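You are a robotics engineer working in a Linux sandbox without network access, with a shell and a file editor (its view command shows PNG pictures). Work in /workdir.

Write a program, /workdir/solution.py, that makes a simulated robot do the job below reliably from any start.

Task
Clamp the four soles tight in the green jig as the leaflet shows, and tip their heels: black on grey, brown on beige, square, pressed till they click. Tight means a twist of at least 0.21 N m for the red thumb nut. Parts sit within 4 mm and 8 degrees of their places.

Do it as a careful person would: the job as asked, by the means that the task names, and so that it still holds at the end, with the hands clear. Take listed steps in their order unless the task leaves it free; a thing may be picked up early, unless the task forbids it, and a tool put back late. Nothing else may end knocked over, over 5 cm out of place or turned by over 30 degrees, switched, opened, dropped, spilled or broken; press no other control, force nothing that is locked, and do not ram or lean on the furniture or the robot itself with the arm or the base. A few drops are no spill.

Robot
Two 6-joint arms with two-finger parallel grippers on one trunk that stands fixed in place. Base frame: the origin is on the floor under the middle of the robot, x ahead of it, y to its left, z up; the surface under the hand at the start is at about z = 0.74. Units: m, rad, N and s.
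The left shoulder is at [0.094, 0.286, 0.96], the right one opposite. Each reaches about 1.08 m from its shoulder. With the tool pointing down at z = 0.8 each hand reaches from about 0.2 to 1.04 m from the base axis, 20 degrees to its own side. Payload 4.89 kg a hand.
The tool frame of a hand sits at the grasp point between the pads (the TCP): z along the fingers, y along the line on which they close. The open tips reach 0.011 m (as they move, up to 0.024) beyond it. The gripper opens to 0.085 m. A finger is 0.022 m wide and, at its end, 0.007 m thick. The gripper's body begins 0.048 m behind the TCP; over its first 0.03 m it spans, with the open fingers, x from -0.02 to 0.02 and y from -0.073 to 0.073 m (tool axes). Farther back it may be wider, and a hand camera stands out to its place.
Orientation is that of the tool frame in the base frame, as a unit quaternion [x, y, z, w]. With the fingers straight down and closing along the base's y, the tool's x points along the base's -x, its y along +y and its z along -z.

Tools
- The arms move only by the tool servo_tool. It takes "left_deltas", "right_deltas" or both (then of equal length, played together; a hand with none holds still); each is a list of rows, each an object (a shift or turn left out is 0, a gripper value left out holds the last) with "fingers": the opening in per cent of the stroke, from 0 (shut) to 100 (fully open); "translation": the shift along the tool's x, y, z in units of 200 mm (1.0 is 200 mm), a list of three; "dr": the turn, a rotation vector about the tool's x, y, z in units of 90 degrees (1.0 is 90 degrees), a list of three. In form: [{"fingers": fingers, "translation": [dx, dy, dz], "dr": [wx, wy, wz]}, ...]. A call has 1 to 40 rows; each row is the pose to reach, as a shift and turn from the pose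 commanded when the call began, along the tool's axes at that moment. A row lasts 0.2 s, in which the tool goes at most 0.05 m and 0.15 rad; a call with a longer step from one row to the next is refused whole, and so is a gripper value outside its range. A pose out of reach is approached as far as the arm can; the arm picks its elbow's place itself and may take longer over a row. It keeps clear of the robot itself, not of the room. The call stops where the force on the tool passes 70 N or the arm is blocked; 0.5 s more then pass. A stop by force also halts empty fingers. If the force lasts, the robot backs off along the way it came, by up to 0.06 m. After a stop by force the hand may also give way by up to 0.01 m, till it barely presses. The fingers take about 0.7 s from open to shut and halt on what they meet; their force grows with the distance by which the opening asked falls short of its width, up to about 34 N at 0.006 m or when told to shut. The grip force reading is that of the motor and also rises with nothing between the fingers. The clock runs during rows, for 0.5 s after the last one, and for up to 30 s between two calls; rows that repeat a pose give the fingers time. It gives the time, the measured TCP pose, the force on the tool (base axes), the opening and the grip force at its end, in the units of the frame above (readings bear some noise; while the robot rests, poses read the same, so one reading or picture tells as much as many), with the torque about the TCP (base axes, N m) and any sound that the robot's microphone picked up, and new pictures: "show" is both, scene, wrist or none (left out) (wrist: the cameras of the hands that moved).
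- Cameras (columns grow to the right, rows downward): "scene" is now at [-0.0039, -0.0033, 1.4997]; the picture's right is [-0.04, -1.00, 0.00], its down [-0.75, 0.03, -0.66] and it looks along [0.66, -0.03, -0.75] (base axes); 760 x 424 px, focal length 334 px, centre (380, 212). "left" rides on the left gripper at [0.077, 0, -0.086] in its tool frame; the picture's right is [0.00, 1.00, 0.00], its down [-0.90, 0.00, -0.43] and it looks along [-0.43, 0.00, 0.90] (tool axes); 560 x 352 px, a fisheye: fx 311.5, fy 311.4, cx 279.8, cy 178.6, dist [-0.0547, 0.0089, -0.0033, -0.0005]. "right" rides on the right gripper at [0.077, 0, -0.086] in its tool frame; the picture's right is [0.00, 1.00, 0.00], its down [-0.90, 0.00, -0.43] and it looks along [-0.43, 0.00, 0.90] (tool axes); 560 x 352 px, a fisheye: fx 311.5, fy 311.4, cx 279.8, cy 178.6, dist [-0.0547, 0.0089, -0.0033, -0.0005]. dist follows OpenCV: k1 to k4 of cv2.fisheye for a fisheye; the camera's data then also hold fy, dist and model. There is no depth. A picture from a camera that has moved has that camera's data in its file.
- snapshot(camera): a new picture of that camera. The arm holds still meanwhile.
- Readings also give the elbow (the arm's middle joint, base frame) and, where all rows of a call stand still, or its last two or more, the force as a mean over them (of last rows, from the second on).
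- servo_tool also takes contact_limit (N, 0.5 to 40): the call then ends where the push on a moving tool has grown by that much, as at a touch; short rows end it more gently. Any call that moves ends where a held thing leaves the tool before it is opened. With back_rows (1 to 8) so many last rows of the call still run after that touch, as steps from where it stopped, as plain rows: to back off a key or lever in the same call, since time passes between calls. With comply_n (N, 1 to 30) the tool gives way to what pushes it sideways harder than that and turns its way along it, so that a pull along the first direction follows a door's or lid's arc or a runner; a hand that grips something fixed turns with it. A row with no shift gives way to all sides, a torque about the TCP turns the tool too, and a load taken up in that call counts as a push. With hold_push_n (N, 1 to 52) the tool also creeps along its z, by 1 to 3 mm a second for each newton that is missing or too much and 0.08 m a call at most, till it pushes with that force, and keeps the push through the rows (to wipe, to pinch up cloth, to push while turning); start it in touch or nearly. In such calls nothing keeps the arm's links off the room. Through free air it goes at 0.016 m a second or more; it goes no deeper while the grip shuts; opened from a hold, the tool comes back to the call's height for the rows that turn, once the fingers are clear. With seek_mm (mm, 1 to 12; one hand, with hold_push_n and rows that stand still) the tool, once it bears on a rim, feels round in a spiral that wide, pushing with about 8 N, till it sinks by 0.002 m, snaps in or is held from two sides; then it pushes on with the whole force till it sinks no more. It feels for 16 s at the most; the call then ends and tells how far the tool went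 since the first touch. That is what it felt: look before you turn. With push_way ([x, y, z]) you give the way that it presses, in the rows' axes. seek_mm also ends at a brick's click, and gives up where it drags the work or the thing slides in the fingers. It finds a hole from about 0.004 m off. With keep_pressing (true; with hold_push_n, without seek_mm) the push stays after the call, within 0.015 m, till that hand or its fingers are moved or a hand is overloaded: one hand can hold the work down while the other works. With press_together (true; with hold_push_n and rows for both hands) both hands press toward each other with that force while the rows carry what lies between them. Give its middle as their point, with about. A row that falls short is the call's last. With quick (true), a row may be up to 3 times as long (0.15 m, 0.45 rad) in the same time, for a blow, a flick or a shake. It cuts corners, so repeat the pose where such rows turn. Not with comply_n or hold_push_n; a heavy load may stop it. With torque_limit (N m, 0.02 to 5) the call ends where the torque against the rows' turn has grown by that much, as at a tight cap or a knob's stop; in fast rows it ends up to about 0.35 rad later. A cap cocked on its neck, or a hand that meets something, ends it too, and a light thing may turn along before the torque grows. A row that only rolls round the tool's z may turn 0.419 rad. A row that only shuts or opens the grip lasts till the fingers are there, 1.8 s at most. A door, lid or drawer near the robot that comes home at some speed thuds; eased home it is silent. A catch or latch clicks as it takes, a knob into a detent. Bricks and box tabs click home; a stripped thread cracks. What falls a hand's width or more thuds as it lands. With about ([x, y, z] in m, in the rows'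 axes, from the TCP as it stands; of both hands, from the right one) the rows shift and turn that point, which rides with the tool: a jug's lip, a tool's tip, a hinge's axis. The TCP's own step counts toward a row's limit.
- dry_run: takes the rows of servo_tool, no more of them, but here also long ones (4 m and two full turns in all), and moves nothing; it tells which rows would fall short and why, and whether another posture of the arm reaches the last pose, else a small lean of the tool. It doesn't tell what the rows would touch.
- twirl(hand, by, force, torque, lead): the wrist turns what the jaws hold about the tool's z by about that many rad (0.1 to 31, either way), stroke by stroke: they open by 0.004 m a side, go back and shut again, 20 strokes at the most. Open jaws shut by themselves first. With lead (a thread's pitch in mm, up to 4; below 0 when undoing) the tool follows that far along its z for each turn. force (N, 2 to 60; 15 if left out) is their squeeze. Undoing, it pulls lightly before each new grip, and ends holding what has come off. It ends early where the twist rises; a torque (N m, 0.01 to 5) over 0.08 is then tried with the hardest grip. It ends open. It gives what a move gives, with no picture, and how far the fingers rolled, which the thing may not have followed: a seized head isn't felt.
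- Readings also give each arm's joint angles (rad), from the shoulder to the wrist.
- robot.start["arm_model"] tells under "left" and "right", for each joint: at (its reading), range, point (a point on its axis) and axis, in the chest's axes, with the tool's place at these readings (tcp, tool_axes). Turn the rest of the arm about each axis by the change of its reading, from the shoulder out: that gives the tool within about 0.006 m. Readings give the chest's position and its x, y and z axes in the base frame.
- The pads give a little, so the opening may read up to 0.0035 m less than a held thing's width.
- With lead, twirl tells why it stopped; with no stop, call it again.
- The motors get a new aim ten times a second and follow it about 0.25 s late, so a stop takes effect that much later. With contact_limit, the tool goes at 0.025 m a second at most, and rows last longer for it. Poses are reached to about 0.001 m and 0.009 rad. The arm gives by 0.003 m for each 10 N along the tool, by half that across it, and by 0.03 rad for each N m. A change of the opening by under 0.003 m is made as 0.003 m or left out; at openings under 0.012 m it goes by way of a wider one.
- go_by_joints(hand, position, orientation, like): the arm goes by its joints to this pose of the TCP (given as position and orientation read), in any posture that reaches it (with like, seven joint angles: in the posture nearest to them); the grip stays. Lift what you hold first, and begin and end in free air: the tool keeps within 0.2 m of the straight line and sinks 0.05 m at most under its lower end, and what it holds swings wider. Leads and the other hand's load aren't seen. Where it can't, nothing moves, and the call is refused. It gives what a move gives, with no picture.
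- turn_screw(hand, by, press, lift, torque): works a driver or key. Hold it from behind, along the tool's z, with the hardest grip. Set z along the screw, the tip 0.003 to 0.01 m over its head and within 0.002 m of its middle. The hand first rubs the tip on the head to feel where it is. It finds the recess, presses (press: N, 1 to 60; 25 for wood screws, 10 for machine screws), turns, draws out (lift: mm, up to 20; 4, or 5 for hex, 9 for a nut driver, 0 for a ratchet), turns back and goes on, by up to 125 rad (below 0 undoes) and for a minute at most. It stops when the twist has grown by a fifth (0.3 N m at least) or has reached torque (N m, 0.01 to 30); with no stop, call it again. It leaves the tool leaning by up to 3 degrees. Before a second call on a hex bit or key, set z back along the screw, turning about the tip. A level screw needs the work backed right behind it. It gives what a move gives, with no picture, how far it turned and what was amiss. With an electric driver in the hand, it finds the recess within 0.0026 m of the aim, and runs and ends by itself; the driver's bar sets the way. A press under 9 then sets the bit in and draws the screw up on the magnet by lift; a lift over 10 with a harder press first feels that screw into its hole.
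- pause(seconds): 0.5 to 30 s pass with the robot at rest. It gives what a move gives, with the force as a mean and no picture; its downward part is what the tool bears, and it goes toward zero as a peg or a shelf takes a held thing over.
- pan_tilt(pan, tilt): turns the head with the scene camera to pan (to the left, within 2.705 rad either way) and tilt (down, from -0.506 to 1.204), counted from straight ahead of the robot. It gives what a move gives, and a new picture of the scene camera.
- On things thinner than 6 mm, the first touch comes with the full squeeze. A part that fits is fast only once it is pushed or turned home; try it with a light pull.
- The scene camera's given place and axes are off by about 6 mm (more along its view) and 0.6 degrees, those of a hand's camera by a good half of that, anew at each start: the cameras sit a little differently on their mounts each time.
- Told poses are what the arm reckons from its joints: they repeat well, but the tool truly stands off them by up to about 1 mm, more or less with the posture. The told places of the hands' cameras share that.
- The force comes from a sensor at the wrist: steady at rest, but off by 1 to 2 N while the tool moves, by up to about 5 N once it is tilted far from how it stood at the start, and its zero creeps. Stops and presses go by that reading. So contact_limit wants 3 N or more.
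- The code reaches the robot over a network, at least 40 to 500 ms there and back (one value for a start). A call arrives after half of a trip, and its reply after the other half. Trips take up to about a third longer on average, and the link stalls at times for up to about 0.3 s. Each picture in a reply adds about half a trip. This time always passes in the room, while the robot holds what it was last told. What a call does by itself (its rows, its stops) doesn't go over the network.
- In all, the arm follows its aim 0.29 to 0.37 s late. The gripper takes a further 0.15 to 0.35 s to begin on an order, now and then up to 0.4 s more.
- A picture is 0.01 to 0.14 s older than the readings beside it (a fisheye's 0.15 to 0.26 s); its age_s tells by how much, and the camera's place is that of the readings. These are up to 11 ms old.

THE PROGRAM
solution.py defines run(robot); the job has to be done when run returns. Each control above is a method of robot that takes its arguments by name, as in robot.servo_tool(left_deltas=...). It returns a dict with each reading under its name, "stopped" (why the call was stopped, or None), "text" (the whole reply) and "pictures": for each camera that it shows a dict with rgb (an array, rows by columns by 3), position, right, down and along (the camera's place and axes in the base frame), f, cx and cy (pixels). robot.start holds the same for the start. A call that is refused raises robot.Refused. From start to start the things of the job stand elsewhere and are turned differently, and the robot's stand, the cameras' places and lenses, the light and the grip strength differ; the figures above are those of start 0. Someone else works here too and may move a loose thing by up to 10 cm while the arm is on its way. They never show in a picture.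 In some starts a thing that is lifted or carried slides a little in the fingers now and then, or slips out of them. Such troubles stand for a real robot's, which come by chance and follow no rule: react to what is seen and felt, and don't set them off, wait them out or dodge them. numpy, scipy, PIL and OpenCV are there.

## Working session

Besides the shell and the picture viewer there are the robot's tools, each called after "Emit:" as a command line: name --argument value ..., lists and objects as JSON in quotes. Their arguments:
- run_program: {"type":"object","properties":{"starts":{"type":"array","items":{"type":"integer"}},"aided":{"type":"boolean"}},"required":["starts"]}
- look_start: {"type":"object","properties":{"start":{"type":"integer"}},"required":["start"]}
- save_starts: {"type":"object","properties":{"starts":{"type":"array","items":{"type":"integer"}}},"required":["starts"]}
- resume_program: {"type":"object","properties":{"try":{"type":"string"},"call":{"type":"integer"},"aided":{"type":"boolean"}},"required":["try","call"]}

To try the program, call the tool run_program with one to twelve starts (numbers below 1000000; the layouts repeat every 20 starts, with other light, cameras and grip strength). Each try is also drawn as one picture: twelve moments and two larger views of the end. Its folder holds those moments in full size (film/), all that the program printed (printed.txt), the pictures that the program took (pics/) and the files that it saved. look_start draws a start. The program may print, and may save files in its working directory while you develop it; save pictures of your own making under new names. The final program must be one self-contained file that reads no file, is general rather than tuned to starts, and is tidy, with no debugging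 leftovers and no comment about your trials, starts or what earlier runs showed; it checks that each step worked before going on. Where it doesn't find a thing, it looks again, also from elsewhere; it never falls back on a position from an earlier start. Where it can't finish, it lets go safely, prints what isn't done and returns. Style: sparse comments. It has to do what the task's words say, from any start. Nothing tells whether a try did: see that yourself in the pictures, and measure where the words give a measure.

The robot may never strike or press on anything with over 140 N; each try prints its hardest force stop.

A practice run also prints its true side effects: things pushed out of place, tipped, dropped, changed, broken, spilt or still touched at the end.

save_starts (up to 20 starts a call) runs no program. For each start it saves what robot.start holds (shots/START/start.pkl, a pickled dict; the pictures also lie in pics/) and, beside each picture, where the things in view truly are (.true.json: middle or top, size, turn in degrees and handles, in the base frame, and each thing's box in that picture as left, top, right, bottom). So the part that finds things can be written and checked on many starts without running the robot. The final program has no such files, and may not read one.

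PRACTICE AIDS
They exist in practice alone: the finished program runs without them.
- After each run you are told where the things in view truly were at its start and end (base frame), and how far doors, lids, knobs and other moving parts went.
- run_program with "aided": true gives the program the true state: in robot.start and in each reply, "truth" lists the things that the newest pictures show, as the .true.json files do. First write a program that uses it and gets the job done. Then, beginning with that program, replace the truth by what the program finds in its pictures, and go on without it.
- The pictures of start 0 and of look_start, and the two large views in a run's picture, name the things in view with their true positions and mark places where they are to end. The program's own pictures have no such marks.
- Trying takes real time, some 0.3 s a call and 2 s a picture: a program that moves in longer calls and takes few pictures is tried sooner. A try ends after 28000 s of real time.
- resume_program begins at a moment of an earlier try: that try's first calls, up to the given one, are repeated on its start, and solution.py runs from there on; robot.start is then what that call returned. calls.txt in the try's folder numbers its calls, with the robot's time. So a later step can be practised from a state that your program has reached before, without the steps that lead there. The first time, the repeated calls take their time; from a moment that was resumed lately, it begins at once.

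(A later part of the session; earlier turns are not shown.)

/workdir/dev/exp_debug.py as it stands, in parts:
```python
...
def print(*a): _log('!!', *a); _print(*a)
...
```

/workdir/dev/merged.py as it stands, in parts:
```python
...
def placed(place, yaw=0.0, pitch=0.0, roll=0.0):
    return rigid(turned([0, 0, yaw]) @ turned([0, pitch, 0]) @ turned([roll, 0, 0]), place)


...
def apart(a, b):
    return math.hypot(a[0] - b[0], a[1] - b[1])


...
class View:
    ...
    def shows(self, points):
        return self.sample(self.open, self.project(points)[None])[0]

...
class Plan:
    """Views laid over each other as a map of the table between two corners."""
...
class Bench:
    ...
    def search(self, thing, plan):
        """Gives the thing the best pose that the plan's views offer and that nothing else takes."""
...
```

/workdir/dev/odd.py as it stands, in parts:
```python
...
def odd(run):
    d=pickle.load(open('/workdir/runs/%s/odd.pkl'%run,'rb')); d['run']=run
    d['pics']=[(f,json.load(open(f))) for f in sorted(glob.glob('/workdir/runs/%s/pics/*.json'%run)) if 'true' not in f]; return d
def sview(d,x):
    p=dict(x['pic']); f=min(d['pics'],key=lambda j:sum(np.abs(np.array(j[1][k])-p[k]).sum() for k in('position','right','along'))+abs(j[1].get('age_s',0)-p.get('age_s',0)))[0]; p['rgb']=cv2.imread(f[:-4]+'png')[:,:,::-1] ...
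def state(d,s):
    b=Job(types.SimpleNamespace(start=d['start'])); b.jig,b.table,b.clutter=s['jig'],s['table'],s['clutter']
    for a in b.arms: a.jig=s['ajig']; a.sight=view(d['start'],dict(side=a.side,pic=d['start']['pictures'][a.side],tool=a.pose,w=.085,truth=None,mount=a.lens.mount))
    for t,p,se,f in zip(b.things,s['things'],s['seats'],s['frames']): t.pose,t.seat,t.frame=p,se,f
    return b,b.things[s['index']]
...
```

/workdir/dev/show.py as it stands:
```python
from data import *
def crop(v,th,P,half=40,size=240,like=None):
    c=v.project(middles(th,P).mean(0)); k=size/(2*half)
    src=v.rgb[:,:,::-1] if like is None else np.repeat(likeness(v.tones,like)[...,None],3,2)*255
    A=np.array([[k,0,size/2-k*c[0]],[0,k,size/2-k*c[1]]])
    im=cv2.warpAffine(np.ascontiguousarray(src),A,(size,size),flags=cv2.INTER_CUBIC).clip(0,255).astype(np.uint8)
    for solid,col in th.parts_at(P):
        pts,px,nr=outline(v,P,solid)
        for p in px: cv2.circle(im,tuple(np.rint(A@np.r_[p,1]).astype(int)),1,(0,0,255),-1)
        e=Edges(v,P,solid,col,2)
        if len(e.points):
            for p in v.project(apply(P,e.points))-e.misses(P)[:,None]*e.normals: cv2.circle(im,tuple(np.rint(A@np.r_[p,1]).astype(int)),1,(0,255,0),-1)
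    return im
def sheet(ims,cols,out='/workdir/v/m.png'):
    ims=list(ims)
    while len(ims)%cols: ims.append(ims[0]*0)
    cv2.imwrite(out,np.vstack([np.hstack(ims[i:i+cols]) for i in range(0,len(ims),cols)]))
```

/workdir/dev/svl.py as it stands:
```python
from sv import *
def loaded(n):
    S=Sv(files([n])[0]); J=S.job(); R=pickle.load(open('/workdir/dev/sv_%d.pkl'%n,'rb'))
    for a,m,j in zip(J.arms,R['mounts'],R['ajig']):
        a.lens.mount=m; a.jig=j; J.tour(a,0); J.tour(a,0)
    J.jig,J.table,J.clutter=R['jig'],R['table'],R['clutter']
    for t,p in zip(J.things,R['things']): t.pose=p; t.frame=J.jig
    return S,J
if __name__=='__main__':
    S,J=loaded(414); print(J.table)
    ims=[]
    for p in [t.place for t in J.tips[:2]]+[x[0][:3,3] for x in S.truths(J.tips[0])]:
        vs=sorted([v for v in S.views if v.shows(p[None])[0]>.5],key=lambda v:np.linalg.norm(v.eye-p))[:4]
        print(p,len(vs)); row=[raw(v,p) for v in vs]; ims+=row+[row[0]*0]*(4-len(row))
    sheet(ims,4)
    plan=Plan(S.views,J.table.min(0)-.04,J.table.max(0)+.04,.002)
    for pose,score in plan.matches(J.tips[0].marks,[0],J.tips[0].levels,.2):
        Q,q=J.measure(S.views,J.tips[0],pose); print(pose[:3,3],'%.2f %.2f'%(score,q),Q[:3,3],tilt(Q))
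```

Emit:
run_program --starts '[565,571,585,591,582,598]' --aided true

```text
start 565: the program ran to its end; ended at 1975 s after 528 calls; force stops 0; side effects: none; picture: runs/042_start565/film.png
truly, at the start (base frame, m): left grey sandal sole middle [0.618, 0.363, 0.763], turned -178.0 degrees; right grey sandal sole middle [0.595, -0.167, 0.763], turned 175.0 degrees; left beige sandal sole middle [0.548, 0.494, 0.763], turned -179.0 degrees; right beige sandal sole middle [0.606, -0.32, 0.763], turned 20.0 degrees; clamp bar middle [0.806, 0.137, 0.747], turned -91.0 degrees; red thumb nut middle [0.947, 0.369, 0.749], turned -80.0 degrees; red thumb nut middle [0.79, 0.406, 0.749], turned 94.0 degrees; black peg tip middle [0.605, -0.004, 0.76], turned -104.0 degrees; black peg tip middle [0.833, -0.154, 0.748], turned -100.0 degrees; brown peg tip middle [0.704, 0.012, 0.76], turned -128.0 degrees; brown peg tip middle [0.772, 0.008, 0.748], turned 123.0 degrees; tip holder middle [0.802, -0.179, 0.753], turned -90.0 degrees; seat core middle [0.55, 0.625, 0.748], turned -90.0 degrees; water coupling middle [0.645, 0.625, 0.772], turned 90.0 degrees
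truly, at the end (base frame, m): left grey sandal sole middle [0.618, 0.243, 0.775], turned 180.0 degrees; right grey sandal sole middle [0.618, 0.146, 0.775], turned 180.0 degrees; left beige sandal sole middle [0.618, 0.054, 0.775], turned -180.0 degrees; right beige sandal sole middle [0.618, -0.043, 0.775], turned -180.0 degrees; clamp bar middle [0.657, 0.101, 0.773], turned -90.0 degrees; red thumb nut middle [0.658, 0.005, 0.789], turned -93.0 degrees; red thumb nut middle [0.658, 0.195, 0.789], turned 74.0 degrees; black peg tip middle [0.723, 0.146, 0.795], turned -90.0 degrees; black peg tip middle [0.723, 0.241, 0.794], turned -1.0 degrees; brown peg tip middle [0.723, 0.053, 0.794], turned -90.0 degrees; brown peg tip middle [0.723, -0.041, 0.794], turned 90.0 degrees; seat core middle [0.55, 0.625, 0.748], turned -90.0 degrees; cavity block middle [0.55, 0.702, 0.766], turned -90.0 degrees; water coupling middle [0.645, 0.625, 0.772], turned 90.0 degrees; brass thumb nut middle [0.53, 0.79, 0.749], turned 90.0 degrees; cavity block middle [0.65, 0.702, 0.766], turned 90.0 degrees
Trying to put the red nut in its place: the red nut slipped out.
Trying to put the red nut in its place: the red nut slipped out.
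Trying to set a black tip on the left grey sole: the black tip slipped out.
Trying to set a black tip on the left grey sole: the black tip wasn't caught.
Trying to set a brown tip on the left beige sole: the brown tip slipped out.
Trying to set a brown tip on the right beige sole: the brown tip slipped out.
The soles are clamped and the heels are tipped.

start 571: the program ran to its end; ended at 2320 s after 601 calls; force stops 0; side effects: none; picture: runs/042_start571/film.png
truly, at the start (base frame, m): left grey sandal sole middle [0.701, 0.365, 0.763], turned -179.0 degrees; right grey sandal sole middle [0.696, -0.164, 0.763], turned 179.0 degrees; left beige sandal sole middle [0.74, 0.508, 0.763], turned 1.0 degrees; right beige sandal sole middle [0.718, -0.268, 0.763], turned -179.0 degrees; clamp bar middle [0.902, 0.132, 0.747], turned -92.0 degrees; red thumb nut middle [0.902, 0.4, 0.749], turned 18.0 degrees; red thumb nut middle [0.899, 0.341, 0.749], turned 84.0 degrees; black peg tip middle [0.91, 0.098, 0.762], turned 8.0 degrees; black peg tip middle [0.987, -0.242, 0.748], turned -3.0 degrees; brown peg tip middle [0.846, 0.061, 0.76], turned -127.0 degrees; brown peg tip middle [0.749, -0.344, 0.748], turned -119.0 degrees
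truly, at the end (base frame, m): left grey sandal sole middle [0.719, 0.244, 0.775], turned -180.0 degrees; right grey sandal sole middle [0.719, 0.147, 0.775], turned 180.0 degrees; left beige sandal sole middle [0.718, 0.053, 0.775], turned 180.0 degrees; right beige sandal sole middle [0.719, -0.044, 0.775], turned -179.0 degrees; clamp bar middle [0.759, 0.099, 0.773], turned -90.0 degrees; red thumb nut middle [0.758, 0.195, 0.789], turned 33.0 degrees; red thumb nut middle [0.758, 0.005, 0.789], turned 105.0 degrees; black peg tip middle [0.825, 0.148, 0.794], turned 0.0 degrees; black peg tip middle [0.825, 0.243, 0.794], turned 90.0 degrees; brown peg tip middle [0.825, -0.042, 0.795], turned 1.0 degrees; brown peg tip middle [0.823, 0.052, 0.794], turned 90.0 degrees; seat core middle [0.65, 0.625, 0.748], turned -90.0 degrees; cavity block middle [0.65, 0.702, 0.766], turned -90.0 degrees; brass thumb nut middle [0.63, 0.79, 0.749], turned 90.0 degrees; cavity block middle [0.75, 0.702, 0.766], turned 90.0 degrees; core pin middle [0.63, 0.865, 0.758], turned -90.0 degrees
Trying to put the red nut in its place: the red nut slipped out.
Trying to put the red nut in its place: the red nut slipped out.
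Trying to set a black tip on the left grey sole: the black tip slipped out.
Trying to set a black tip on the left grey sole: the black tip is not to be made out.
Trying to set a brown tip on the left beige sole: the brown tip slipped out.
Trying to set a brown tip on the right beige sole: the brown tip slipped out.
The soles are clamped and the heels are tipped.

start 585: the program ran to its end; ended at 3240 s after 755 calls; force stops 0; side effects: none; picture: runs/042_start585/film.png
truly, at the start (base frame, m): left grey sandal sole middle [0.618, 0.363, 0.763], turned -178.0 degrees; right grey sandal sole middle [0.595, -0.167, 0.763], turned 175.0 degrees; left beige sandal sole middle [0.548, 0.494, 0.763], turned -179.0 degrees; right beige sandal sole middle [0.606, -0.32, 0.763], turned 20.0 degrees; clamp bar middle [0.806, 0.138, 0.747], turned -91.0 degrees; red thumb nut middle [0.947, 0.37, 0.749], turned -80.0 degrees; red thumb nut middle [0.79, 0.407, 0.749], turned 94.0 degrees; black peg tip middle [0.605, -0.004, 0.76], turned -104.0 degrees; black peg tip middle [0.834, -0.154, 0.748], turned -100.0 degrees; brown peg tip middle [0.704, 0.012, 0.76], turned -128.0 degrees; brown peg tip middle [0.772, 0.008, 0.748], turned 123.0 degrees; water coupling middle [0.645, 0.625, 0.772], turned 90.0 degrees; copper sprue bush middle [0.7, 0.625, 0.762], turned -90.0 degrees; guide pillar middle [0.765, 0.625, 0.792], turned -90.0 degrees; seat core middle [0.55, 0.625, 0.748], turned -90.0 degrees; drilled holder middle [0.705, 0.625, 0.753], turned -90.0 degrees
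truly, at the end (base frame, m): left grey sandal sole middle [0.618, 0.243, 0.775], turned 180.0 degrees; right grey sandal sole middle [0.619, 0.146, 0.775], turned -180.0 degrees; left beige sandal sole middle [0.618, 0.054, 0.775], turned 180.0 degrees; right beige sandal sole middle [0.618, -0.043, 0.775], turned -179.0 degrees; clamp bar middle [0.657, 0.1, 0.773], turned -90.0 degrees; red thumb nut middle [0.658, 0.005, 0.789], turned -92.0 degrees; red thumb nut middle [0.658, 0.195, 0.789], turned -56.0 degrees; black peg tip middle [0.724, 0.147, 0.803], turned -71.0 degrees; black peg tip middle [0.723, 0.242, 0.794], turned -90.0 degrees; brown peg tip middle [0.723, 0.053, 0.794], turned 4.0 degrees; brown peg tip middle [0.724, -0.041, 0.794], turned 90.0 degrees; seat core middle [0.55, 0.625, 0.748], turned -90.0 degrees; cavity block middle [0.55, 0.702, 0.766], turned -90.0 degrees; water coupling middle [0.645, 0.625, 0.772], turned 90.0 degrees; cavity block middle [0.65, 0.702, 0.766], turned 90.0 degrees; copper sprue bush middle [0.7, 0.625, 0.762], turned -90.0 degrees
Trying to put the red nut in its place: the red nut slipped out.
Trying to put the red nut in its place: the red nut slipped out.
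Trying to put the red nut in its place: the red nut is gone.
Trying to set a black tip on the left grey sole: the black tip slipped out.
Trying to set a black tip on the right grey sole: the black tip slipped out.
Trying to set a black tip on the right grey sole: the black tip is not to be made out.
Trying to set a black tip on the right grey sole: the black tip is not to be made out.
Trying to set a black tip on the right grey sole: the black tip is gone.
Trying to set a black tip on the right grey sole: the black tip is not to be made out.
Trying to set a black tip on the right grey sole: the black tip is gone.
Trying to set a brown tip on the left beige sole: the brown tip slipped out.
Trying to set a brown tip on the left beige sole: the brown tip slipped out.
Trying to set a brown tip on the right beige sole: the brown tip slipped out.
Not done: find the black tip; set a black tip on the right grey sole.

start 591: the program ran to its end; ended at 3618 s after 862 calls; force stops 1, the hardest at 78 N; side effects: none; picture: runs/042_start591/film.png
truly, at the start (base frame, m): left grey sandal sole middle [0.701, 0.365, 0.763], turned -179.0 degrees; right grey sandal sole middle [0.696, -0.164, 0.763], turned 179.0 degrees; left beige sandal sole middle [0.74, 0.508, 0.763], turned 1.0 degrees; right beige sandal sole middle [0.718, -0.268, 0.763], turned -179.0 degrees; clamp bar middle [0.902, 0.132, 0.747], turned -92.0 degrees; red thumb nut middle [0.902, 0.4, 0.749], turned 18.0 degrees; red thumb nut middle [0.899, 0.341, 0.749], turned 84.0 degrees; black peg tip middle [0.91, 0.098, 0.762], turned 8.0 degrees; black peg tip middle [0.987, -0.242, 0.748], turned -3.0 degrees; brown peg tip middle [0.846, 0.061, 0.76], turned -127.0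 degrees; brown peg tip middle [0.749, -0.344, 0.748], turned -119.0 degrees; seat core middle [0.65, 0.625, 0.748], turned -90.0 degrees; water coupling middle [0.745, 0.625, 0.772], turned 90.0 degrees; cavity block middle [0.65, 0.702, 0.766], turned -90.0 degrees
truly, at the end (base frame, m): left grey sandal sole middle [0.719, 0.244, 0.775], turned 180.0 degrees; right grey sandal sole middle [0.718, 0.147, 0.775], turned 180.0 degrees; left beige sandal sole middle [0.719, 0.053, 0.775], turned 180.0 degrees; right beige sandal sole middle [0.718, -0.044, 0.775], turned -180.0 degrees; clamp bar middle [0.758, 0.099, 0.773], turned -90.0 degrees; red thumb nut middle [0.758, 0.195, 0.789], turned 154.0 degrees; red thumb nut middle [0.758, 0.005, 0.789], turned -68.0 degrees; black peg tip middle [0.824, 0.148, 0.795], turned 90.0 degrees; black peg tip middle [0.526, 0.341, 0.748], turned -175.0 degrees; brown peg tip middle [0.824, -0.042, 0.794], turned -90.0 degrees; brown peg tip middle [0.825, 0.052, 0.794], turned 91.0 degrees; seat core middle [0.65, 0.625, 0.748], turned -90.0 degrees; cavity block middle [0.65, 0.702, 0.766], turned -90.0 degrees; brass thumb nut middle [0.63, 0.79, 0.749], turned 90.0 degrees; water coupling middle [0.745, 0.625, 0.772], turned 90.0 degrees; cavity block middle [0.75, 0.702, 0.766], turned 90.0 degrees
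Trying to put the red nut in its place: the red nut slipped out.
Trying to put the red nut in its place: the red nut slipped out.
Trying to set a black tip on the left grey sole: the black tip wasn't caught.
Trying to set a black tip on the left grey sole: the black tip slipped out.
Trying to set a black tip on the left grey sole: the left arm was stopped on its way.
Trying to set a black tip on the left grey sole: the black tip is gone.
Trying to set a black tip on the left grey sole: the black tip is not to be made out.
Trying to set a black tip on the left grey sole: the black tip is not to be made out.
Trying to set a black tip on the left grey sole: the black tip is gone.
Trying to set a black tip on the left grey sole: the black tip is not to be made out.
Trying to set a black tip on the left grey sole: the black tip is gone.
Trying to set a black tip on the left grey sole: the black tip is not to be made out.
Trying to set a black tip on the right grey sole: the black tip slipped out.
Trying to set a brown tip on the left beige sole: the brown tip slipped out.
Not done: set a black tip on the left grey sole.

start 582: the program ran to its end; ended at 1939 s after 483 calls; force stops 0; side effects: none; picture: runs/042_start582/film.png
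truly, at the start (base frame, m): left grey sandal sole middle [0.649, 0.11, 0.763], turned 180.0 degrees; right grey sandal sole middle [0.549, -0.376, 0.764], turned 171.0 degrees; left beige sandal sole middle [0.504, 0.226, 0.763], turned -173.0 degrees; right beige sandal sole middle [0.547, -0.537, 0.763], turned 18.0 degrees; clamp bar middle [0.795, -0.136, 0.747], turned -91.0 degrees; red thumb nut middle [0.841, 0.164, 0.749], turned -71.0 degrees; red thumb nut middle [0.959, 0.165, 0.749], turned 54.0 degrees; black peg tip middle [0.865, -0.461, 0.748], turned 152.0 degrees; black peg tip middle [0.727, -0.275, 0.76], turned 26.0 degrees; brown peg tip middle [0.641, -0.12, 0.76], turned 159.0 degrees; brown peg tip middle [0.671, -0.264, 0.76], turned -8.0 degrees; guide pillar middle [0.765, 0.375, 0.792], turned -90.0 degrees; water coupling middle [0.645, 0.375, 0.772], turned 90.0 degrees; copper sprue bush middle [0.7, 0.375, 0.762], turned -90.0 degrees; drilled holder middle [0.705, 0.375, 0.753], turned -90.0 degrees; seat core middle [0.55, 0.375, 0.748], turned -90.0 degrees
truly, at the end (base frame, m): left grey sandal sole middle [0.618, -0.006, 0.775], turned -180.0 degrees; right grey sandal sole middle [0.618, -0.103, 0.775], turned -180.0 degrees; left beige sandal sole middle [0.618, -0.196, 0.775], turned -180.0 degrees; right beige sandal sole middle [0.619, -0.294, 0.775], turned 180.0 degrees; clamp bar middle [0.658, -0.149, 0.773], turned -90.0 degrees; red thumb nut middle [0.658, -0.055, 0.789], turned -3.0 degrees; red thumb nut middle [0.658, -0.245, 0.789], turned -145.0 degrees; black peg tip middle [0.723, -0.101, 0.794], turned -90.0 degrees; black peg tip middle [0.724, -0.007, 0.794], turned 1.0 degrees; brown peg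 tip middle [0.724, -0.197, 0.794], turned 180.0 degrees; core pin middle [0.53, 0.615, 0.758], turned -90.0 degrees; brass thumb nut middle [0.53, 0.54, 0.749], turned 90.0 degrees; cavity block middle [0.55, 0.452, 0.766], turned -90.0 degrees; cavity block middle [0.65, 0.452, 0.766], turned 90.0 degrees; seat core middle [0.55, 0.375, 0.748], turned -90.0 degrees; water coupling middle [0.645, 0.375, 0.772], turned 90.0 degrees
Trying to move the black tip aside: the black tip wasn't caught.
Trying to put the red nut in its place: the red nut slipped out.
Trying to put the red nut in its place: the red nut slipped out.
Trying to put the red nut in its place: the red nut wasn't caught.
Trying to set a black tip on the right grey sole: the black tip slipped out.
The soles are clamped and the heels are tipped.

start 598: the program ran to its end; ended at 1966 s after 558 calls; force stops 0; side effects: none; picture: runs/042_start598/film.png
truly, at the start (base frame, m): left grey sandal sole middle [0.594, 0.214, 0.763], turned -178.0 degrees; right grey sandal sole middle [0.618, -0.313, 0.763], turned 179.0 degrees; left beige sandal sole middle [0.514, 0.369, 0.763], turned -3.0 degrees; right beige sandal sole middle [0.507, -0.442, 0.763], turned 3.0 degrees; clamp bar middle [0.801, -0.037, 0.747], turned -91.0 degrees; red thumb nut middle [0.911, 0.211, 0.749], turned -138.0 degrees; red thumb nut middle [0.766, 0.28, 0.749], turned 25.0 degrees; black peg tip middle [0.717, -0.137, 0.76], turned 93.0 degrees; black peg tip middle [0.665, -0.121, 0.76], turned -12.0 degrees; brown peg tip middle [0.869, -0.403, 0.748], turned -34.0 degrees; brown peg tip middle [0.815, -0.244, 0.748], turned -46.0 degrees; seat core middle [0.55, 0.475, 0.748],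 turned -90.0 degrees; water coupling middle [0.645, 0.475, 0.772], turned 90.0 degrees; copper sprue bush middle [0.7, 0.475, 0.762], turned -90.0 degrees; drilled holder middle [0.705, 0.475, 0.753], turned -90.0 degrees; cavity block middle [0.55, 0.552, 0.766], turned -90.0 degrees
truly, at the end (base frame, m): left grey sandal sole middle [0.618, 0.094, 0.775], turned -180.0 degrees; right grey sandal sole middle [0.618, -0.004, 0.775], turned 180.0 degrees; left beige sandal sole middle [0.618, -0.096, 0.775], turned 180.0 degrees; right beige sandal sole middle [0.618, -0.194, 0.775], turned 180.0 degrees; clamp bar middle [0.658, -0.05, 0.773], turned -90.0 degrees; red thumb nut middle [0.658, -0.145, 0.789], turned -150.0 degrees; red thumb nut middle [0.658, 0.045, 0.789], turned -79.0 degrees; black peg tip middle [0.724, 0.093, 0.795], turned 180.0 degrees; black peg tip middle [0.723, -0.003, 0.794], turned -177.0 degrees; brown peg tip middle [0.724, -0.097, 0.794], turned 180.0 degrees; brown peg tip middle [0.723, -0.194, 0.794], turned 1.0 degrees; cavity block middle [0.55, 0.552, 0.766], turned -90.0 degrees; brass thumb nut middle [0.53, 0.64, 0.749], turned 90.0 degrees; core pin middle [0.53, 0.715, 0.758], turned -90.0 degrees; seat core middle [0.55, 0.475, 0.748], turned -90.0 degrees; cavity block middle [0.65, 0.552, 0.766], turned 90.0 degrees
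Trying to put the red nut in its place: the red nut slipped out.
Trying to put the red nut in its place: the red nut slipped out.
Trying to set a black tip on the right grey sole: the black tip slipped out.
Trying to set a brown tip on the left beige sole: the brown tip slipped out.
Trying to set a brown tip on the right beige sole: the brown tip slipped out.
The soles are clamped and the heels are tipped.
```

```bash
cd /workdir && cat dev/lg.sh; n=$(grep -n "INJECT black" runs/042_start585/log.txt | sed -n 2p | cut -d: -f1); sed -n "$((n-6)),\$p" runs/042_start585/log.txt | grep -v "servo_tool {} " | sed 's/  */ /g' | cut -c1-230 | head -50
```

```text
#!/bin/bash
# usage: lg.sh run_dir [grep pattern]
grep -v "SURVEY\|nowhere to be seen" /workdir/runs/$1/log.txt | sed -e "s,stops so far: [0-9]*\, the hardest at [0-9]* N|\?,," -e 's/servo_tool //; s/stopped in row [0-9]* ([a-z]* hand): //; s/the [a-z]* tool went since the first touch/went/; s/it sank and bears again, or is held from two sides/sank/; s/hold_push_n/push/; s/contact_limit/cl/' -e 's/  */ /g; s/\[ /[/g; s/ \]/]/g' | grep -- "${2:-.}" | cut -c1-${3:-190}
[416 1644s] saw black tip q0.63 [0.7234 0.242 0.8003] yaw 1 tilt 0.0 moved 0.8 seat [-1.1 -0.5 -0.3] 1.3 TRUE err [0.4 0. 0.3] yaw 0.9 tilt 0
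[416 1644s] PUT black tip [0.3573 0.0002 0.7541] cpu 141
[418 1650s] saw right grey sole q0.93 [0.619 0.1475 0.752 ] yaw 0 tilt 0.5 moved 0.2 seat [ 0.8 -0.4 0. ] 0.2 TRUE err [0. 0.3 0. ] yaw 0.2 tilt 0
[420 1658s] saw black tip q0.81 [0.3572 0.0004 0.7542] yaw -0 tilt 0.0 moved 0.2 TRUE err [0.2 0.4 0.2] yaw -0.4 tilt 0
[420 1658s] take left [0.3572 0.0004 0.7731] [-0.01 0. -0. ] 0.028 -> [0.724 0.1478 0.8255] [0. 0.01 0. ] 0.028 True
[427 1670s] held w 0.0181 off [ 0.4 0.1 -0.1]
[430 1685s] INJECT black tip [0.7241 0.1479 0.8212]
[434 1691s] SEEK black tip [0.724 0.1476 0.8361]
[438 1704s] found [0.68 0.2536 0.7658] tilt 47
[438 1704s] !! Trying to set a black tip on the right grey sole: the black tip slipped out.
[438 1704s] PUT black tip [0.68 0.2536 0.7658] cpu 150
[440 1720s] saw black tip q0.32 [0.6724 0.2584 0.7722] yaw 68 tilt 92.5 moved 11.0 TRUE err [-44.6 16.1 -21.5] yaw -22.1 tilt 0
[440 1720s] SEEK black tip [0.68 0.2536 0.7658]
[443 1738s] found [0.714 0.1736 0.759 ] tilt 117
[445 1755s] saw black tip q0.38 [0.7156 0.172 0.751 ] yaw -40 tilt 116.6 moved 8.3 TRUE err [ -6.6 19.9 -49.3] yaw 31.4 tilt 56
[445 1755s] SEEK black tip [0.714 0.1736 0.759 ]
[448 1771s] found [0.678 0.2572 0.7626] tilt 56
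[450 1787s] saw black tip q0.29 [0.6912 0.2564 0.7538] yaw -180 tilt 139.9 moved 15.9 TRUE err [-35.6 13.7 -35.6] yaw 0.2 tilt 0
[450 1787s] SEEK black tip [0.678 0.2572 0.7626]
[453 1801s] found [0.7108 0.172 0.7594] tilt 115
[455 1820s] saw black tip q0.37 [0.7148 0.1732 0.7502] yaw 48 tilt 94.5 moved 10.1 TRUE err [ -3.4 24.5 -52.3] yaw 29.3 tilt 56
[455 1820s] SEEK black tip [0.7108 0.172 0.7594]
[458 1836s] found [0.6356 0.226 0.7732] tilt 147
[458 1836s] !! Trying to set a black tip on the right grey sole: the black tip is not to be made out.
[458 1836s] PUT black tip [0.6356 0.226 0.7732] cpu 197
[460 1852s] saw black tip q0.32 [0.636 0.2292 0.7824] yaw 9 tilt 36.9 moved 9.7 TRUE err [-90.6 -12.8 -16.4] yaw 8.6 tilt 0
[460 1852s] SEEK black tip [0.6356 0.226 0.7732]
[463 1866s] found [0.67 0.2252 0.788 ] tilt 102
[465 1885s] saw black tip q0.38 [0.6704 0.228 0.7892] yaw -57 tilt 94.3 moved 3.1 TRUE err [-46.6 -13.9 -4.4] yaw 32.9 tilt 0
[465 1885s] SEEK black tip [0.67 0.2252 0.788 ]
[468 1899s] found [0.6412 0.1732 0.7622] tilt 90
[470 1921s] saw black tip q0.07 [0.636 0.1808 0.7698] yaw 172 tilt 25.3 moved 11.9 TRUE err [-90.5 34. -38.6] yaw -26.6 tilt 56
[470 1921s] SEEK black tip [0.6412 0.1732 0.7622]
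[473 1936s] found [0.6424 0.2164 0.7688] tilt 85
[475 1955s] saw black tip q0.38 [0.636 0.2232 0.7756] yaw -3 tilt 25.3 moved 11.6 TRUE err [-84.4 -19.1 -23.8] yaw -2.5 tilt 0
[475 1955s] SEEK black tip [0.6424 0.2164 0.7688]
[478 1972s] found [0.6896 0.2284 0.7586] tilt 15
[478 1972s] !! Trying to set a black tip on the right grey sole: the black tip is not to be made out.
[497 2060s] SURVEY jig [0.6572 0.1001] [('leaflet', [0.844, 0.1, 0.74]), ('other leaflet', [0.813, 0.862, 0.74]), ('tip holder', [0.802, -0.179, 0.74]), ('left grey sole', [0.619, 0.243, 0.752]), ('right grey sole', [0.619, 0.147,
[497 2060s] PUT black tip [0.6705 0.7644 0.7586] cpu 266
[500 2090s] saw black tip q0.36 [0.6629 0.758 0.7634] yaw -180 tilt 89.8 moved 11.0 TRUE err [-60.9 617. -39.6] yaw -19.0 tilt 56
[500 2090s] SEEK black tip [0.6705 0.7644 0.7586]
[503 2104s] found [0.6705 0.764 0.7554] tilt 150
[505 2126s] saw black tip q0.44 [0.6701 0.7648 0.7578] yaw -0 tilt 157.8 moved 2.6 TRUE err [-55.5 619.4 -39.6] yaw -19.3 tilt 56
[505 2126s] SEEK black tip [0.6705 0.764 0.7554]
[508 2140s] found [0.6709 0.7644 0.7574] tilt 150
[510 2157s] saw black tip q0.42 [0.6701 0.764 0.759 ] yaw -90 tilt 158.7 moved 1.8 TRUE err [-54.4 619.1 -38.4] yaw -19.0 tilt 56
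[510 2157s] SEEK black tip [0.6709 0.7644 0.7574]
[513 2175s] found [0.5993 0.7576 0.755 ] tilt 79
[515 2192s] saw black tip q0.27 [0.5985 0.7596 0.7502] yaw -90 tilt 76.2 moved 5.3 TRUE err [-125.5 618.4 -54.2] yaw -19.0 tilt 56
```

```bash
cd /workdir && n=$(grep -n "PUT black" runs/042_start591/log.txt | sed -n 1p | cut -d: -f1); sed -n "$n,\$p" runs/042_start591/log.txt | grep -v "servo_tool {} .*N$" | sed 's/  */ /g' | cut -c1-230 | head -100
```

```text
[338 1286s] PUT black tip [ 0.9869 -0.2417 0.754 ] cpu 122
[341 1304s] saw black tip q0.76 [ 0.9874 -0.2414 0.7542] yaw -3 tilt 0.0 moved 0.5 TRUE err [0.4 0.6 0.2] yaw -0.3 tilt 0
[341 1304s] take right [ 0.9855 -0.2413 0.7752] [-0.06 0.3 0. ] 0.028 -> [ 0.4552 -0.1 0.7752] [0. 0.3 0. ] 0.028 False
[344 1312s] held w 0.0181 off [ 0. -0.4 0.2]
[350 1326s] hover off [-0. -0.4 12.4] w 0.0181 
[351 1330s] servo_tool {'contact_limit': 3} right [ 0.4553 -0.1005 0.7752] F [0.1, 1.0, 1.6] w 0.0181 stopped in row 15 (right hand): touch
[353 1332s] PUT black tip [ 0.457 -0.1005 0.754 ] cpu 130
[356 1345s] saw left grey sole q0.99 [0.7187 0.2433 0.7519] yaw 0 tilt 0.1 moved 0.5 seat [ 0.6 0.6 -0.1] -0.1 TRUE err [-0.3 0.5 -0.1] yaw 0.0 tilt 0
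[358 1353s] saw black tip q0.87 [ 0.4563 -0.1001 0.7542] yaw 0 tilt 0.0 moved 0.9 TRUE err [ 0.3 0.9 -0.8] yaw 0.0 tilt 0
[358 1353s] take left [ 0.4563 -0.1001 0.7731] [0. 0. 0.] 0.028 -> [0.8242 0.2433 0.8247] [0. 0. 0.] 0.028 True
[362 1361s] shut on 0.0 [ 0.456 -0.1 0.7732]
[363 1362s] !! Trying to set a black tip on the left grey sole: the black tip wasn't caught.
[363 1362s] PUT black tip [ 0.4563 -0.1001 0.7542] cpu 132
[366 1373s] saw left grey sole q0.99 [0.7188 0.2432 0.7518] yaw 0 tilt 0.2 moved 0.2 seat [ 0.7 0.5 -0.2] -0.1 
[368 1381s] saw black tip q-0.00 [ 0.4647 -0.1109 0.7542] yaw 0 tilt 0.0 moved 13.7 
[368 1381s] SEEK black tip [ 0.4563 -0.1001 0.7542]
[371 1396s] found [ 0.4071 -0.142 0.7424] tilt 180
[373 1403s] saw black tip q0.76 [ 0.4071 -0.142 0.7424] yaw -28 tilt 180.0 moved 0.1 
[373 1403s] take left [ 0.4147 -0.1274 0.7623] [ 1.09 -1.1 -0. ] 0.028 -> [ 0.4372 -0.1 0.7679] [0. 0.47 0. ] 0.028 False
[379 1420s] held w 0.0181 off [-0.6 0.5 0.2]
[384 1432s] hover off [ 0.7 0.2 12.8] w 0.0181 
[385 1435s] servo_tool {'contact_limit': 3} left [ 0.4376 -0.0998 0.7668] F [2.5, 0.0, 0.1] w 0.0181 stopped in row 16 (left hand): touch
[387 1438s] PUT black tip [ 0.4576 -0.0999 0.7501] cpu 140
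[390 1452s] saw left grey sole q0.99 [0.7189 0.2432 0.7518] yaw 0 tilt 0.3 moved 0.1 seat [ 0.7 0.5 -0.2] -0.1 TRUE err [-0.1 0.4 -0.2] yaw 0.0 tilt 0
[392 1460s] saw black tip q0.76 [ 0.4568 -0.0999 0.7489] yaw 0 tilt 90.0 moved 1.4 TRUE err [-0.2 0.1 -0.1] yaw 0.0 tilt 90
[392 1460s] take left [ 0.4701 -0.0999 0.771 ] [ 0. -0.95 0. ] 0.028 -> [0.8019 0.2433 0.8192] [ 0. 0.63 -0. ] 0.028 True
[397 1473s] held w 0.0181 off [-0.4 -0.3 0.2]
[400 1484s] INJECT black tip [0.5582 0.3306 0.7645]
[404 1489s] SEEK black tip [0.5808 0.3305 0.78 ]
[408 1502s] found [0.6499 0.6242 0.7452] tilt 180
[408 1502s] !! Trying to set a black tip on the left grey sole: the black tip slipped out.
[408 1502s] PUT black tip [0.6499 0.6242 0.7452] cpu 154
[410 1518s] saw black tip q0.13 [0.6483 0.6178 0.7392] yaw -105 tilt 34.6 moved 8.9 TRUE err [109.2 281.1 -14.7] yaw -21.0 tilt 90
[410 1518s] SEEK black tip [0.6499 0.6242 0.7452]
[413 1534s] found [0.7703 0.775 0.7608] tilt 32
[416 1563s] saw black tip q0.15 [0.7727 0.7654 0.7532] yaw 51 tilt 60.4 moved 12.5 TRUE err [229.9 421. 1.2] yaw 44.7 tilt 90
[416 1563s] SEEK black tip [0.7703 0.775 0.7608]
[419 1581s] found [0.7715 0.7634 0.7586] tilt 26
[421 1605s] saw black tip q0.48 [0.7715 0.7634 0.7586] yaw 90 tilt 163.8 moved 0.0 TRUE err [231.5 421.7 15.4] yaw -6.0 tilt 90
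[421 1605s] SEEK black tip [0.7715 0.7634 0.7586]
[424 1620s] found [0.6979 0.763 0.7538] tilt 28
[426 1639s] saw black tip q0.03 [0.6995 0.7562 0.7478] yaw 115 tilt 121.8 moved 9.2 TRUE err [159.4 421.3 2. ] yaw 19.0 tilt 90
[426 1639s] SEEK black tip [0.6979 0.763 0.7538]
[427 1644s] servo_tool {} left [0.7839 0.7586 0.8605] F [1.8, -3.7, 2.9] w 0.0861 stops so far: 1, the hardest at 78 N|stopped in row 16 (left hand): the force on the tool passed its limit at 78 N (the readings are from after the 
[427 1644s] !! Trying to set a black tip on the left grey sole: the left arm was stopped on its way.
[427 1644s] PUT black tip [0.6979 0.763 0.7538] cpu 196
[429 1654s] saw black tip q0.40 [0.6987 0.7634 0.7442] yaw -1 tilt 10.2 moved 9.6 TRUE err [159.2 424.4 -10.7] yaw -6.7 tilt 90
[431 1661s] saw black tip q0.41 [0.6979 0.7618 0.7466] yaw -90 tilt 28.5 moved 7.3 TRUE err [157.2 424.6 -7.7] yaw -5.7 tilt 90
[431 1661s] SEEK black tip [0.6979 0.763 0.7538]
[434 1676s] found [0.6383 0.6154 0.7562] tilt 150
[436 1697s] saw black tip q0.02 [0.6347 0.6146 0.7438] yaw 29 tilt 124.6 moved 12.9 TRUE err [ 98.5 277.7 -1.8] yaw 22.9 tilt 90
[436 1697s] SEEK black tip [0.6383 0.6154 0.7562]
[439 1712s] found [0.7691 0.7746 0.7614] tilt 34
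[441 1730s] saw black tip q0.20 [0.7767 0.7642 0.7522] yaw 0 tilt 56.0 moved 15.8 TRUE err [231.7 424.4 -0.2] yaw -6.0 tilt 90
[441 1730s] SEEK black tip [0.7691 0.7746 0.7614]
[445 1752s] !! Trying to set a black tip on the left grey sole: the black tip is gone.
[464 1837s] SURVEY jig [0.7571 0.1004] [('leaflet', [0.944, 0.108, 0.74]), ('other leaflet', [0.928, 0.906, 0.74]), ('tip holder', [0.905, -0.215, 0.74]), ('left grey sole', [0.719, 0.243, 0.752]), ('right grey sole', [0.719, 0.14
[484 1940s] SURVEY jig [0.7571 0.1004] [('leaflet', [0.944, 0.108, 0.74]), ('other leaflet', [0.928, 0.906, 0.74]), ('tip holder', [0.905, -0.215, 0.74]), ('left grey sole', [0.719, 0.243, 0.752]), ('right grey sole', [0.719, 0.14
[484 1940s] PUT black tip [0.7709 0.7624 0.759 ] cpu 278
[487 1968s] saw left grey sole q0.99 [0.7188 0.2432 0.7518] yaw 0 tilt 0.2 moved 0.1 seat [ 0.6 0.5 -0.2] -0.1 TRUE err [-0.2 0.4 -0.2] yaw 0.0 tilt 0
[489 1978s] saw black tip q0.37 [0.7717 0.7652 0.7614] yaw 91 tilt 52.2 moved 3.8 TRUE err [313.9 760.6 8.7] yaw 1.2 tilt 0
[491 1988s] saw black tip q0.20 [0.7657 0.7536 0.7638] yaw 173 tilt 94.9 moved 11.3 TRUE err [305. 759.3 15.3] yaw -6.6 tilt 0
[491 1988s] SEEK black tip [0.7709 0.7624 0.759 ]
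[494 2001s] found [0.7713 0.7628 0.755 ] tilt 17
[496 2016s] saw black tip q0.37 [0.7721 0.764 0.7562] yaw 0 tilt 15.4 moved 1.9 TRUE err [311.7 764.7 1.4] yaw 0.4 tilt 0
[496 2016s] SEEK black tip [0.7713 0.7628 0.755 ]
[499 2029s] found [0.7629 0.758 0.7566] tilt 81
[501 2050s] saw black tip q0.45 [0.7709 0.7652 0.7562] yaw -0 tilt 158.7 moved 10.8 TRUE err [309.8 765.7 12.8] yaw -0.0 tilt 0
[501 2050s] SEEK black tip [0.7629 0.758 0.7566]
[504 2064s] found [0.6997 0.758 0.7574] tilt 76
[504 2064s] !! Trying to set a black tip on the left grey sole: the black tip is not to be made out.
[523 2149s] SURVEY jig [0.7571 0.1004] [('leaflet', [0.944, 0.108, 0.74]), ('other leaflet', [0.928, 0.906, 0.74]), ('tip holder', [0.905, -0.215, 0.74]), ('left grey sole', [0.719, 0.243, 0.752]), ('right grey sole', [0.719, 0.14
[523 2149s] PUT black tip [0.6997 0.758 0.7574] cpu 318
[526 2166s] saw black tip q0.39 [0.6981 0.7636 0.7454] yaw -2 tilt 10.2 moved 13.3 TRUE err [240. 764.1 -9.5] yaw -2.3 tilt 0
[528 2173s] saw black tip q0.45 [0.6985 0.7644 0.7586] yaw -180 tilt 162.5 moved 6.6 TRUE err [240.9 765.6 15.3] yaw 0.4 tilt 0
[528 2173s] SEEK black tip [0.6997 0.758 0.7574]
[531 2188s] found [0.6985 0.764 0.7598] tilt 17
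[533 2207s] saw black tip q0.40 [0.6989 0.7572 0.7546] yaw -76 tilt 80.8 moved 8.6 TRUE err [239.9 763.1 4.6] yaw 14.1 tilt 0
[533 2207s] SEEK black tip [0.6985 0.764 0.7598]
[536 2224s] found [0.6461 0.6124 0.7586] tilt 27
[538 2247s] saw black tip q0.31 [0.6513 0.6104 0.755 ] yaw 90 tilt 149.7 moved 6.6 TRUE err [110.8 273.4 11.2] yaw -6.0 tilt 90
[538 2247s] SEEK black tip [0.6461 0.6124 0.7586]
[541 2264s] found [0.7065 0.7636 0.7406] tilt 144
[541 2264s] !! Trying to set a black tip on the left grey sole: the black tip is not to be made out.
[541 2264s] PUT black tip [0.7065 0.7636 0.7406] cpu 355
[543 2281s] saw black tip q0.44 [0.7017 0.7636 0.7406] yaw 180 tilt 20.8 moved 4.8 TRUE err [244.8 763.6 -14. ] yaw 0.0 tilt 0
[545 2288s] saw black tip q0.42 [0.6985 0.7648 0.7434] yaw -177 tilt 25.8 moved 8.6 TRUE err [242. 765.3 -11. ] yaw 2.9 tilt 0
[545 2288s] SEEK black tip [0.7065 0.7636 0.7406]
[548 2302s] found [0.6609 0.6056 0.743 ] tilt 23
[550 2321s] saw black tip q0.22 [0.6605 0.6152 0.7386] yaw 128 tilt 123.4 moved 10.6 TRUE err [118.2 279.7 -7.1] yaw 32.3 tilt 90
[550 2321s] SEEK black tip [0.6609 0.6056 0.743 ]
[553 2336s] !! Trying to set a black tip on the left grey sole: the black tip is gone.
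[572 2418s] SURVEY jig [0.7571 0.1004] [('leaflet', [0.944, 0.108, 0.74]), ('other leaflet', [0.928, 0.906, 0.74]), ('tip holder', [0.905, -0.215, 0.74]), ('left grey sole', [0.719, 0.243, 0.752]), ('right grey sole', [0.719, 0.14
[572 2418s] PUT black tip [0.7706 0.7644 0.7586] cpu 397
[575 2449s] saw left grey sole q0.99 [0.7188 0.2431 0.7517] yaw 0 tilt 0.3 moved 0.2 seat [ 0.7 0.4 -0.3] -0.1 TRUE err [-0.2 0.3 -0.3] yaw 0.0 tilt 0
[577 2460s] saw black tip q0.32 [0.771 0.7644 0.7638] yaw 85 tilt 150.0 moved 5.2 TRUE err [312. 761.4 20. ] yaw -5.3 tilt 0
[577 2460s] SEEK black tip [0.7706 0.7644 0.7586]
[580 2475s] found [0.771 0.764 0.7586] tilt 16
[582 2492s] saw black tip q0.37 [0.7618 0.7636 0.7594] yaw -93 tilt 39.9 moved 9.2 TRUE err [302.1 767.4 5.8] yaw -3.0 tilt 0
[582 2492s] SEEK black tip [0.771 0.764 0.7586]
```

```bash
cd /workdir && cat dev/sv.py | head -70; cat dev/rsb.py; for r in runs/*/odd.pkl; do echo -n "$(dirname $r | xargs basename) "; done | tr ' ' '\n' | cut -c1-3 | uniq -c | tr '\n' ' '; df -h /workdir | tail -1
```

```text
import sys,pickle,glob,types,time,copy; sys.path.insert(0,'/workdir/dev')
from show import *
from drops import view,raw
KEY={'clamp bar':'clamp bar','red nut':'red thumb','tip holder':'tip holder','leaflet':'tipping leaflet','black tip':'black peg','brown tip':'brown peg'}
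class Sv:
    def __init__(s,f):
        s.f=f; s.d=d=pickle.load(open(f,'rb')); s.n=int(f.split('start')[1].split('/')[0])
        s.true=[]
        for sh in [x for t in d['tours'] for x in t]+[d['start']]:
            for t in sh.get('truth') or []:
                if not any(t['name']==o['name'] and np.linalg.norm(np.array(t['centre'])-o['centre'])<.003 for o in s.true): s.true.append(t)
    def truths(s,th):
        key=KEY.get(th.name,th.name[:-5]); out=[]
        for t in s.true:
            if key not in t['name']: continue
            P=placed(t['centre'],np.radians(t['yaw']))
            if isinstance(th,Sole): P=P@placed([0,.0012 if 'left' in th.name else -.0012,-.023],np.pi)
            if isinstance(th,Nut): P=P@placed([0,0,.0033])
            if isinstance(th,Tip): P=P@placed([0,0,.006])
            if isinstance(th,Holder): P=P@placed([0,0,-.013])
            if isinstance(th,Leaflet): P=P@placed([0,0,0],np.pi/2)@placed([-.0965,0,-.1325])
            out.append((P,t.get('tilt',0)))
        return out
    def job(s):
        d=s.d; J=Job(types.SimpleNamespace(start=d['start'])); J.jig,J.table,J.other_leaflet.pose=d['rough']['jig'],d['rough']['table'],d['rough']['other']
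        it=iter(d['tours']); s.views=[]
        def tour(arm,stops):
            vs=[View(x['pic'],arm.lens,x['tool'],x['w']) for x in next(it)]
            for v in vs: v.side=arm.side
            arm.sight=vs[0]; s.views+=vs; return vs
        J.tour=tour; J.travel=lambda *a,**k:None
        return J
def files(ns=None):
    fs=sorted(glob.glob('/workdir/runs/*/survey.pkl'))
    return [f for f in fs if not ns or int(f.split('start')[1].split('/')[0]) in ns]
def report(S,J):
    out=[]
    for t in J.things:
        if t is J.other_leaflet: continue
        T=S.truths(t)
        if t.pose is None: out.append('%s MISSING %s'%(t.name,[x[0][:3,3].round(3).tolist() for x in T])); continue
        if not T: continue
        P,tl=min(T,key=lambda x:np.linalg.norm(x[0][:3,3]-t.place)); d=np.linalg.norm(P[:3,3]-t.place)
        if d>(.006 if isinstance(t,Leaflet) else .004) or abs(np.degrees(tilt(t.pose))-tl)>15: out.append('%s at %s (jig %s) off %.1f mm tilt %.0f (true %.0f)'%(t.name,t.place.round(3),(t.place-J.jig[:3,3])[:2].round(2),d*1000,np.degrees(tilt(t.pose)),tl))
    return out
def one(f):
    cv2.setNumThreads(1)
    S=Sv(f); J=S.job(); t=time.process_time(); J.survey(); dt=time.process_time()-t
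    pickle.dump(dict(jig=J.jig,table=J.table,clutter=J.clutter,things=[t.pose for t in J.things],ajig=[a.jig for a in J.arms],mounts=[a.lens.mount for a in J.arms]),open('/workdir/dev/sv_%d.pkl'%S.n,'wb'))
    return '%d %.0fs '%(S.n,dt)+'\n      '.join(report(S,J))
if __name__=='__main__':
    import multiprocessing as mp
    with mp.Pool(2) as p:
        for r in p.imap(one,files(list(map(int,sys.argv[1:])))): print(r,flush=True)
# survey benchmark on the pictures of whole runs; compares with where the run later saw each thing
from rs import *
import multiprocessing as mp
def one(run):
    cv2.setNumThreads(1); t0=time.time()
    try: d,J=replay(run)
    except Exception as e: return run+' '+repr(e)
    out=[]
    for i,t in enumerate(J.things):
        if t.pose is None: out.append(t.name+' MISSING'); continue
        first=[[s for s in d['shots'] if s['index']==k and s['q']>t.support][:1] for k,o in enumerate(J.things) if o.name==t.name]
        first=[f[0] for f in first if f]
        if first:
            e=min(np.linalg.norm(s['pose'][:3,3]-t.place) for s in first)
            if e>.005: out.append('%s at %s off %.0f'%(t.name,t.place.round(3),e*1000))
    pickle.dump(dict(clutter=J.clutter,table=J.table,jig=J.jig,things=[(t.name,t.pose) for t in J.things]),open('/workdir/runs/%s/map0.pkl'%run,'wb'))
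    return '%s %.0fs %s'%(run,time.time()-t0,out)
if __name__=='__main__':
    runs=[r.split('/')[-1] for p in sys.argv[1:] for r in sorted(glob.glob('/workdir/runs/'+p))]
    with mp.Pool(2) as p:
        for r in p.imap(one,runs): print(r,flush=True)
      2 021       2 022       2 023       6 024      10 025      10 026       3 027       4 028       4 029      10 030      10 033       6 034       1 035       1 036       1 037       1 038       8 039       8 040       6 042 /dev/vda        252G  6.2G   76G   8% /
```

```bash
cd /workdir && cat > dev/tseek.py <<'EOF'
# benchmark of the searches after a loss; truth from the aided views or the next good inspection
from odd import *
import multiprocessing as mp
np.set_printoptions(precision=3,suppress=True,linewidth=200)
KEYS={'red nut':'red thumb','black tip':'black peg','brown tip':'brown peg'}
def cases(pats):
    out=[]
    for r in [r.split('/')[-2] for p in pats for r in sorted(glob.glob('/workdir/runs/%s/odd.pkl'%p))]:
        d=odd(r); last={}
        for i,s in enumerate(d.get('seeks',[])):
            if s['name'] not in KEYS or not s['far']: continue
            call=s['far'][-1]['call']; b,th=state(d,s)
            others=[t.place for t in b.things if t.name==th.name and t is not th and t.pose is not None]
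            ts=[np.array(t['centre']) for x in s['far'] for t in x['truth'] or [] if KEYS[s['name']] in t['name'] and all(apart(t['centre'],o)>.012 for o in others)]
            later=[x for x in d['shots'] if x['index']==s['index'] and x['views'][-1]['call']>call and x['q']>.62]
            true=ts[0] if ts else later[0]['pose'][:3,3] if later else None
            first=not(s['index'] in last and true is not None and last[s['index']] is not None and apart(true,last[s['index']])<.01); last[s['index']]=true
            if true is not None: out.append((r,i,call,true,first))
    return out
def load(r,i):
    d=odd(r); s=d['seeks'][i]; b,th=state(d,s); return b,th,s,[sview(d,x) for x in s['far']]
def one(c):
    cv2.setNumThreads(1); r,i,call,true,first=c; b,th,s,views=load(r,i); t=time.process_time(); at=s['at']
    shown=sum(v.shows(true[None])[0]>.5 for v in views)
    th.pose=placed([*at,.76]); th.lost=th.place
    b.search(th,Plan(views,at-.3,at+.3,th.cell))
    e=None if th.pose is None else apart(th.place,true)
    return (e is not None and e<.015, shown, '%s:%d call %d %s at %s true %s dist %.2f shown %d -> %s %.0fs'%(r,i,call,th.name,at,true,apart(at,true),shown,'none' if e is None else '%s err %.3f'%(th.place,e),time.process_time()-t))
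if __name__=='__main__':
    cs=[c for c in cases(sys.argv[1:]) if c[4]]; print(len(cs))
    with mp.Pool(2) as p: R=p.map(one,cs,1)
    for ok,sh,t in R:
        if not ok: print(t)
    print('found',sum(r[0] for r in R),'of',len(R),'; shown',sum(r[1]>0 for r in R))
EOF
cd dev; export OMP_NUM_THREADS=1 OPENBLAS_NUM_THREADS=1; time python3 tseek.py '030*' '033*' '034*' '039*' '040*' '042*'
```

```text
93
040_start565:2 call 311 black tip at [0.724 0.243] true [0.796 0.272 0.742] dist 0.08 shown 3 -> [0.725 0.243 0.794] err 0.077 0s
040_start566:2 call 220 red nut at [0.745 0.428] true [0.757 0.235 0.749] dist 0.19 shown 1 -> none 1s
040_start579:2 call 263 red nut at [0.747 0.099] true [0.816 0.437 0.755] dist 0.35 shown 1 -> none 0s
042_start571:2 call 317 black tip at [0.824 0.243] true [0.875 0.271 0.745] dist 0.06 shown 3 -> [0.824 0.242 0.793] err 0.058 0s
042_start585:2 call 256 red nut at [0.699 0.011] true [0.878 0.364 0.749] dist 0.40 shown 0 -> none 0s
042_start585:4 call 438 black tip at [0.724 0.148] true [0.724 0.147 0.803] dist 0.00 shown 3 -> [0.68  0.254 0.766] err 0.115 11s
042_start591:3 call 408 black tip at [0.581 0.33 ] true [0.54  0.34  0.749] dist 0.04 shown 3 -> [0.65  0.624 0.745] err 0.305 3s
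042_start598:2 call 376 black tip at [ 0.722 -0.003] true [ 0.738 -0.052  0.76 ] dist 0.05 shown 3 -> [ 0.724 -0.004  0.795] err 0.051 0s
found 85 of 93 ; shown 92
real	0m55.066s
user	1m41.057s
sys	0m1.830s
```

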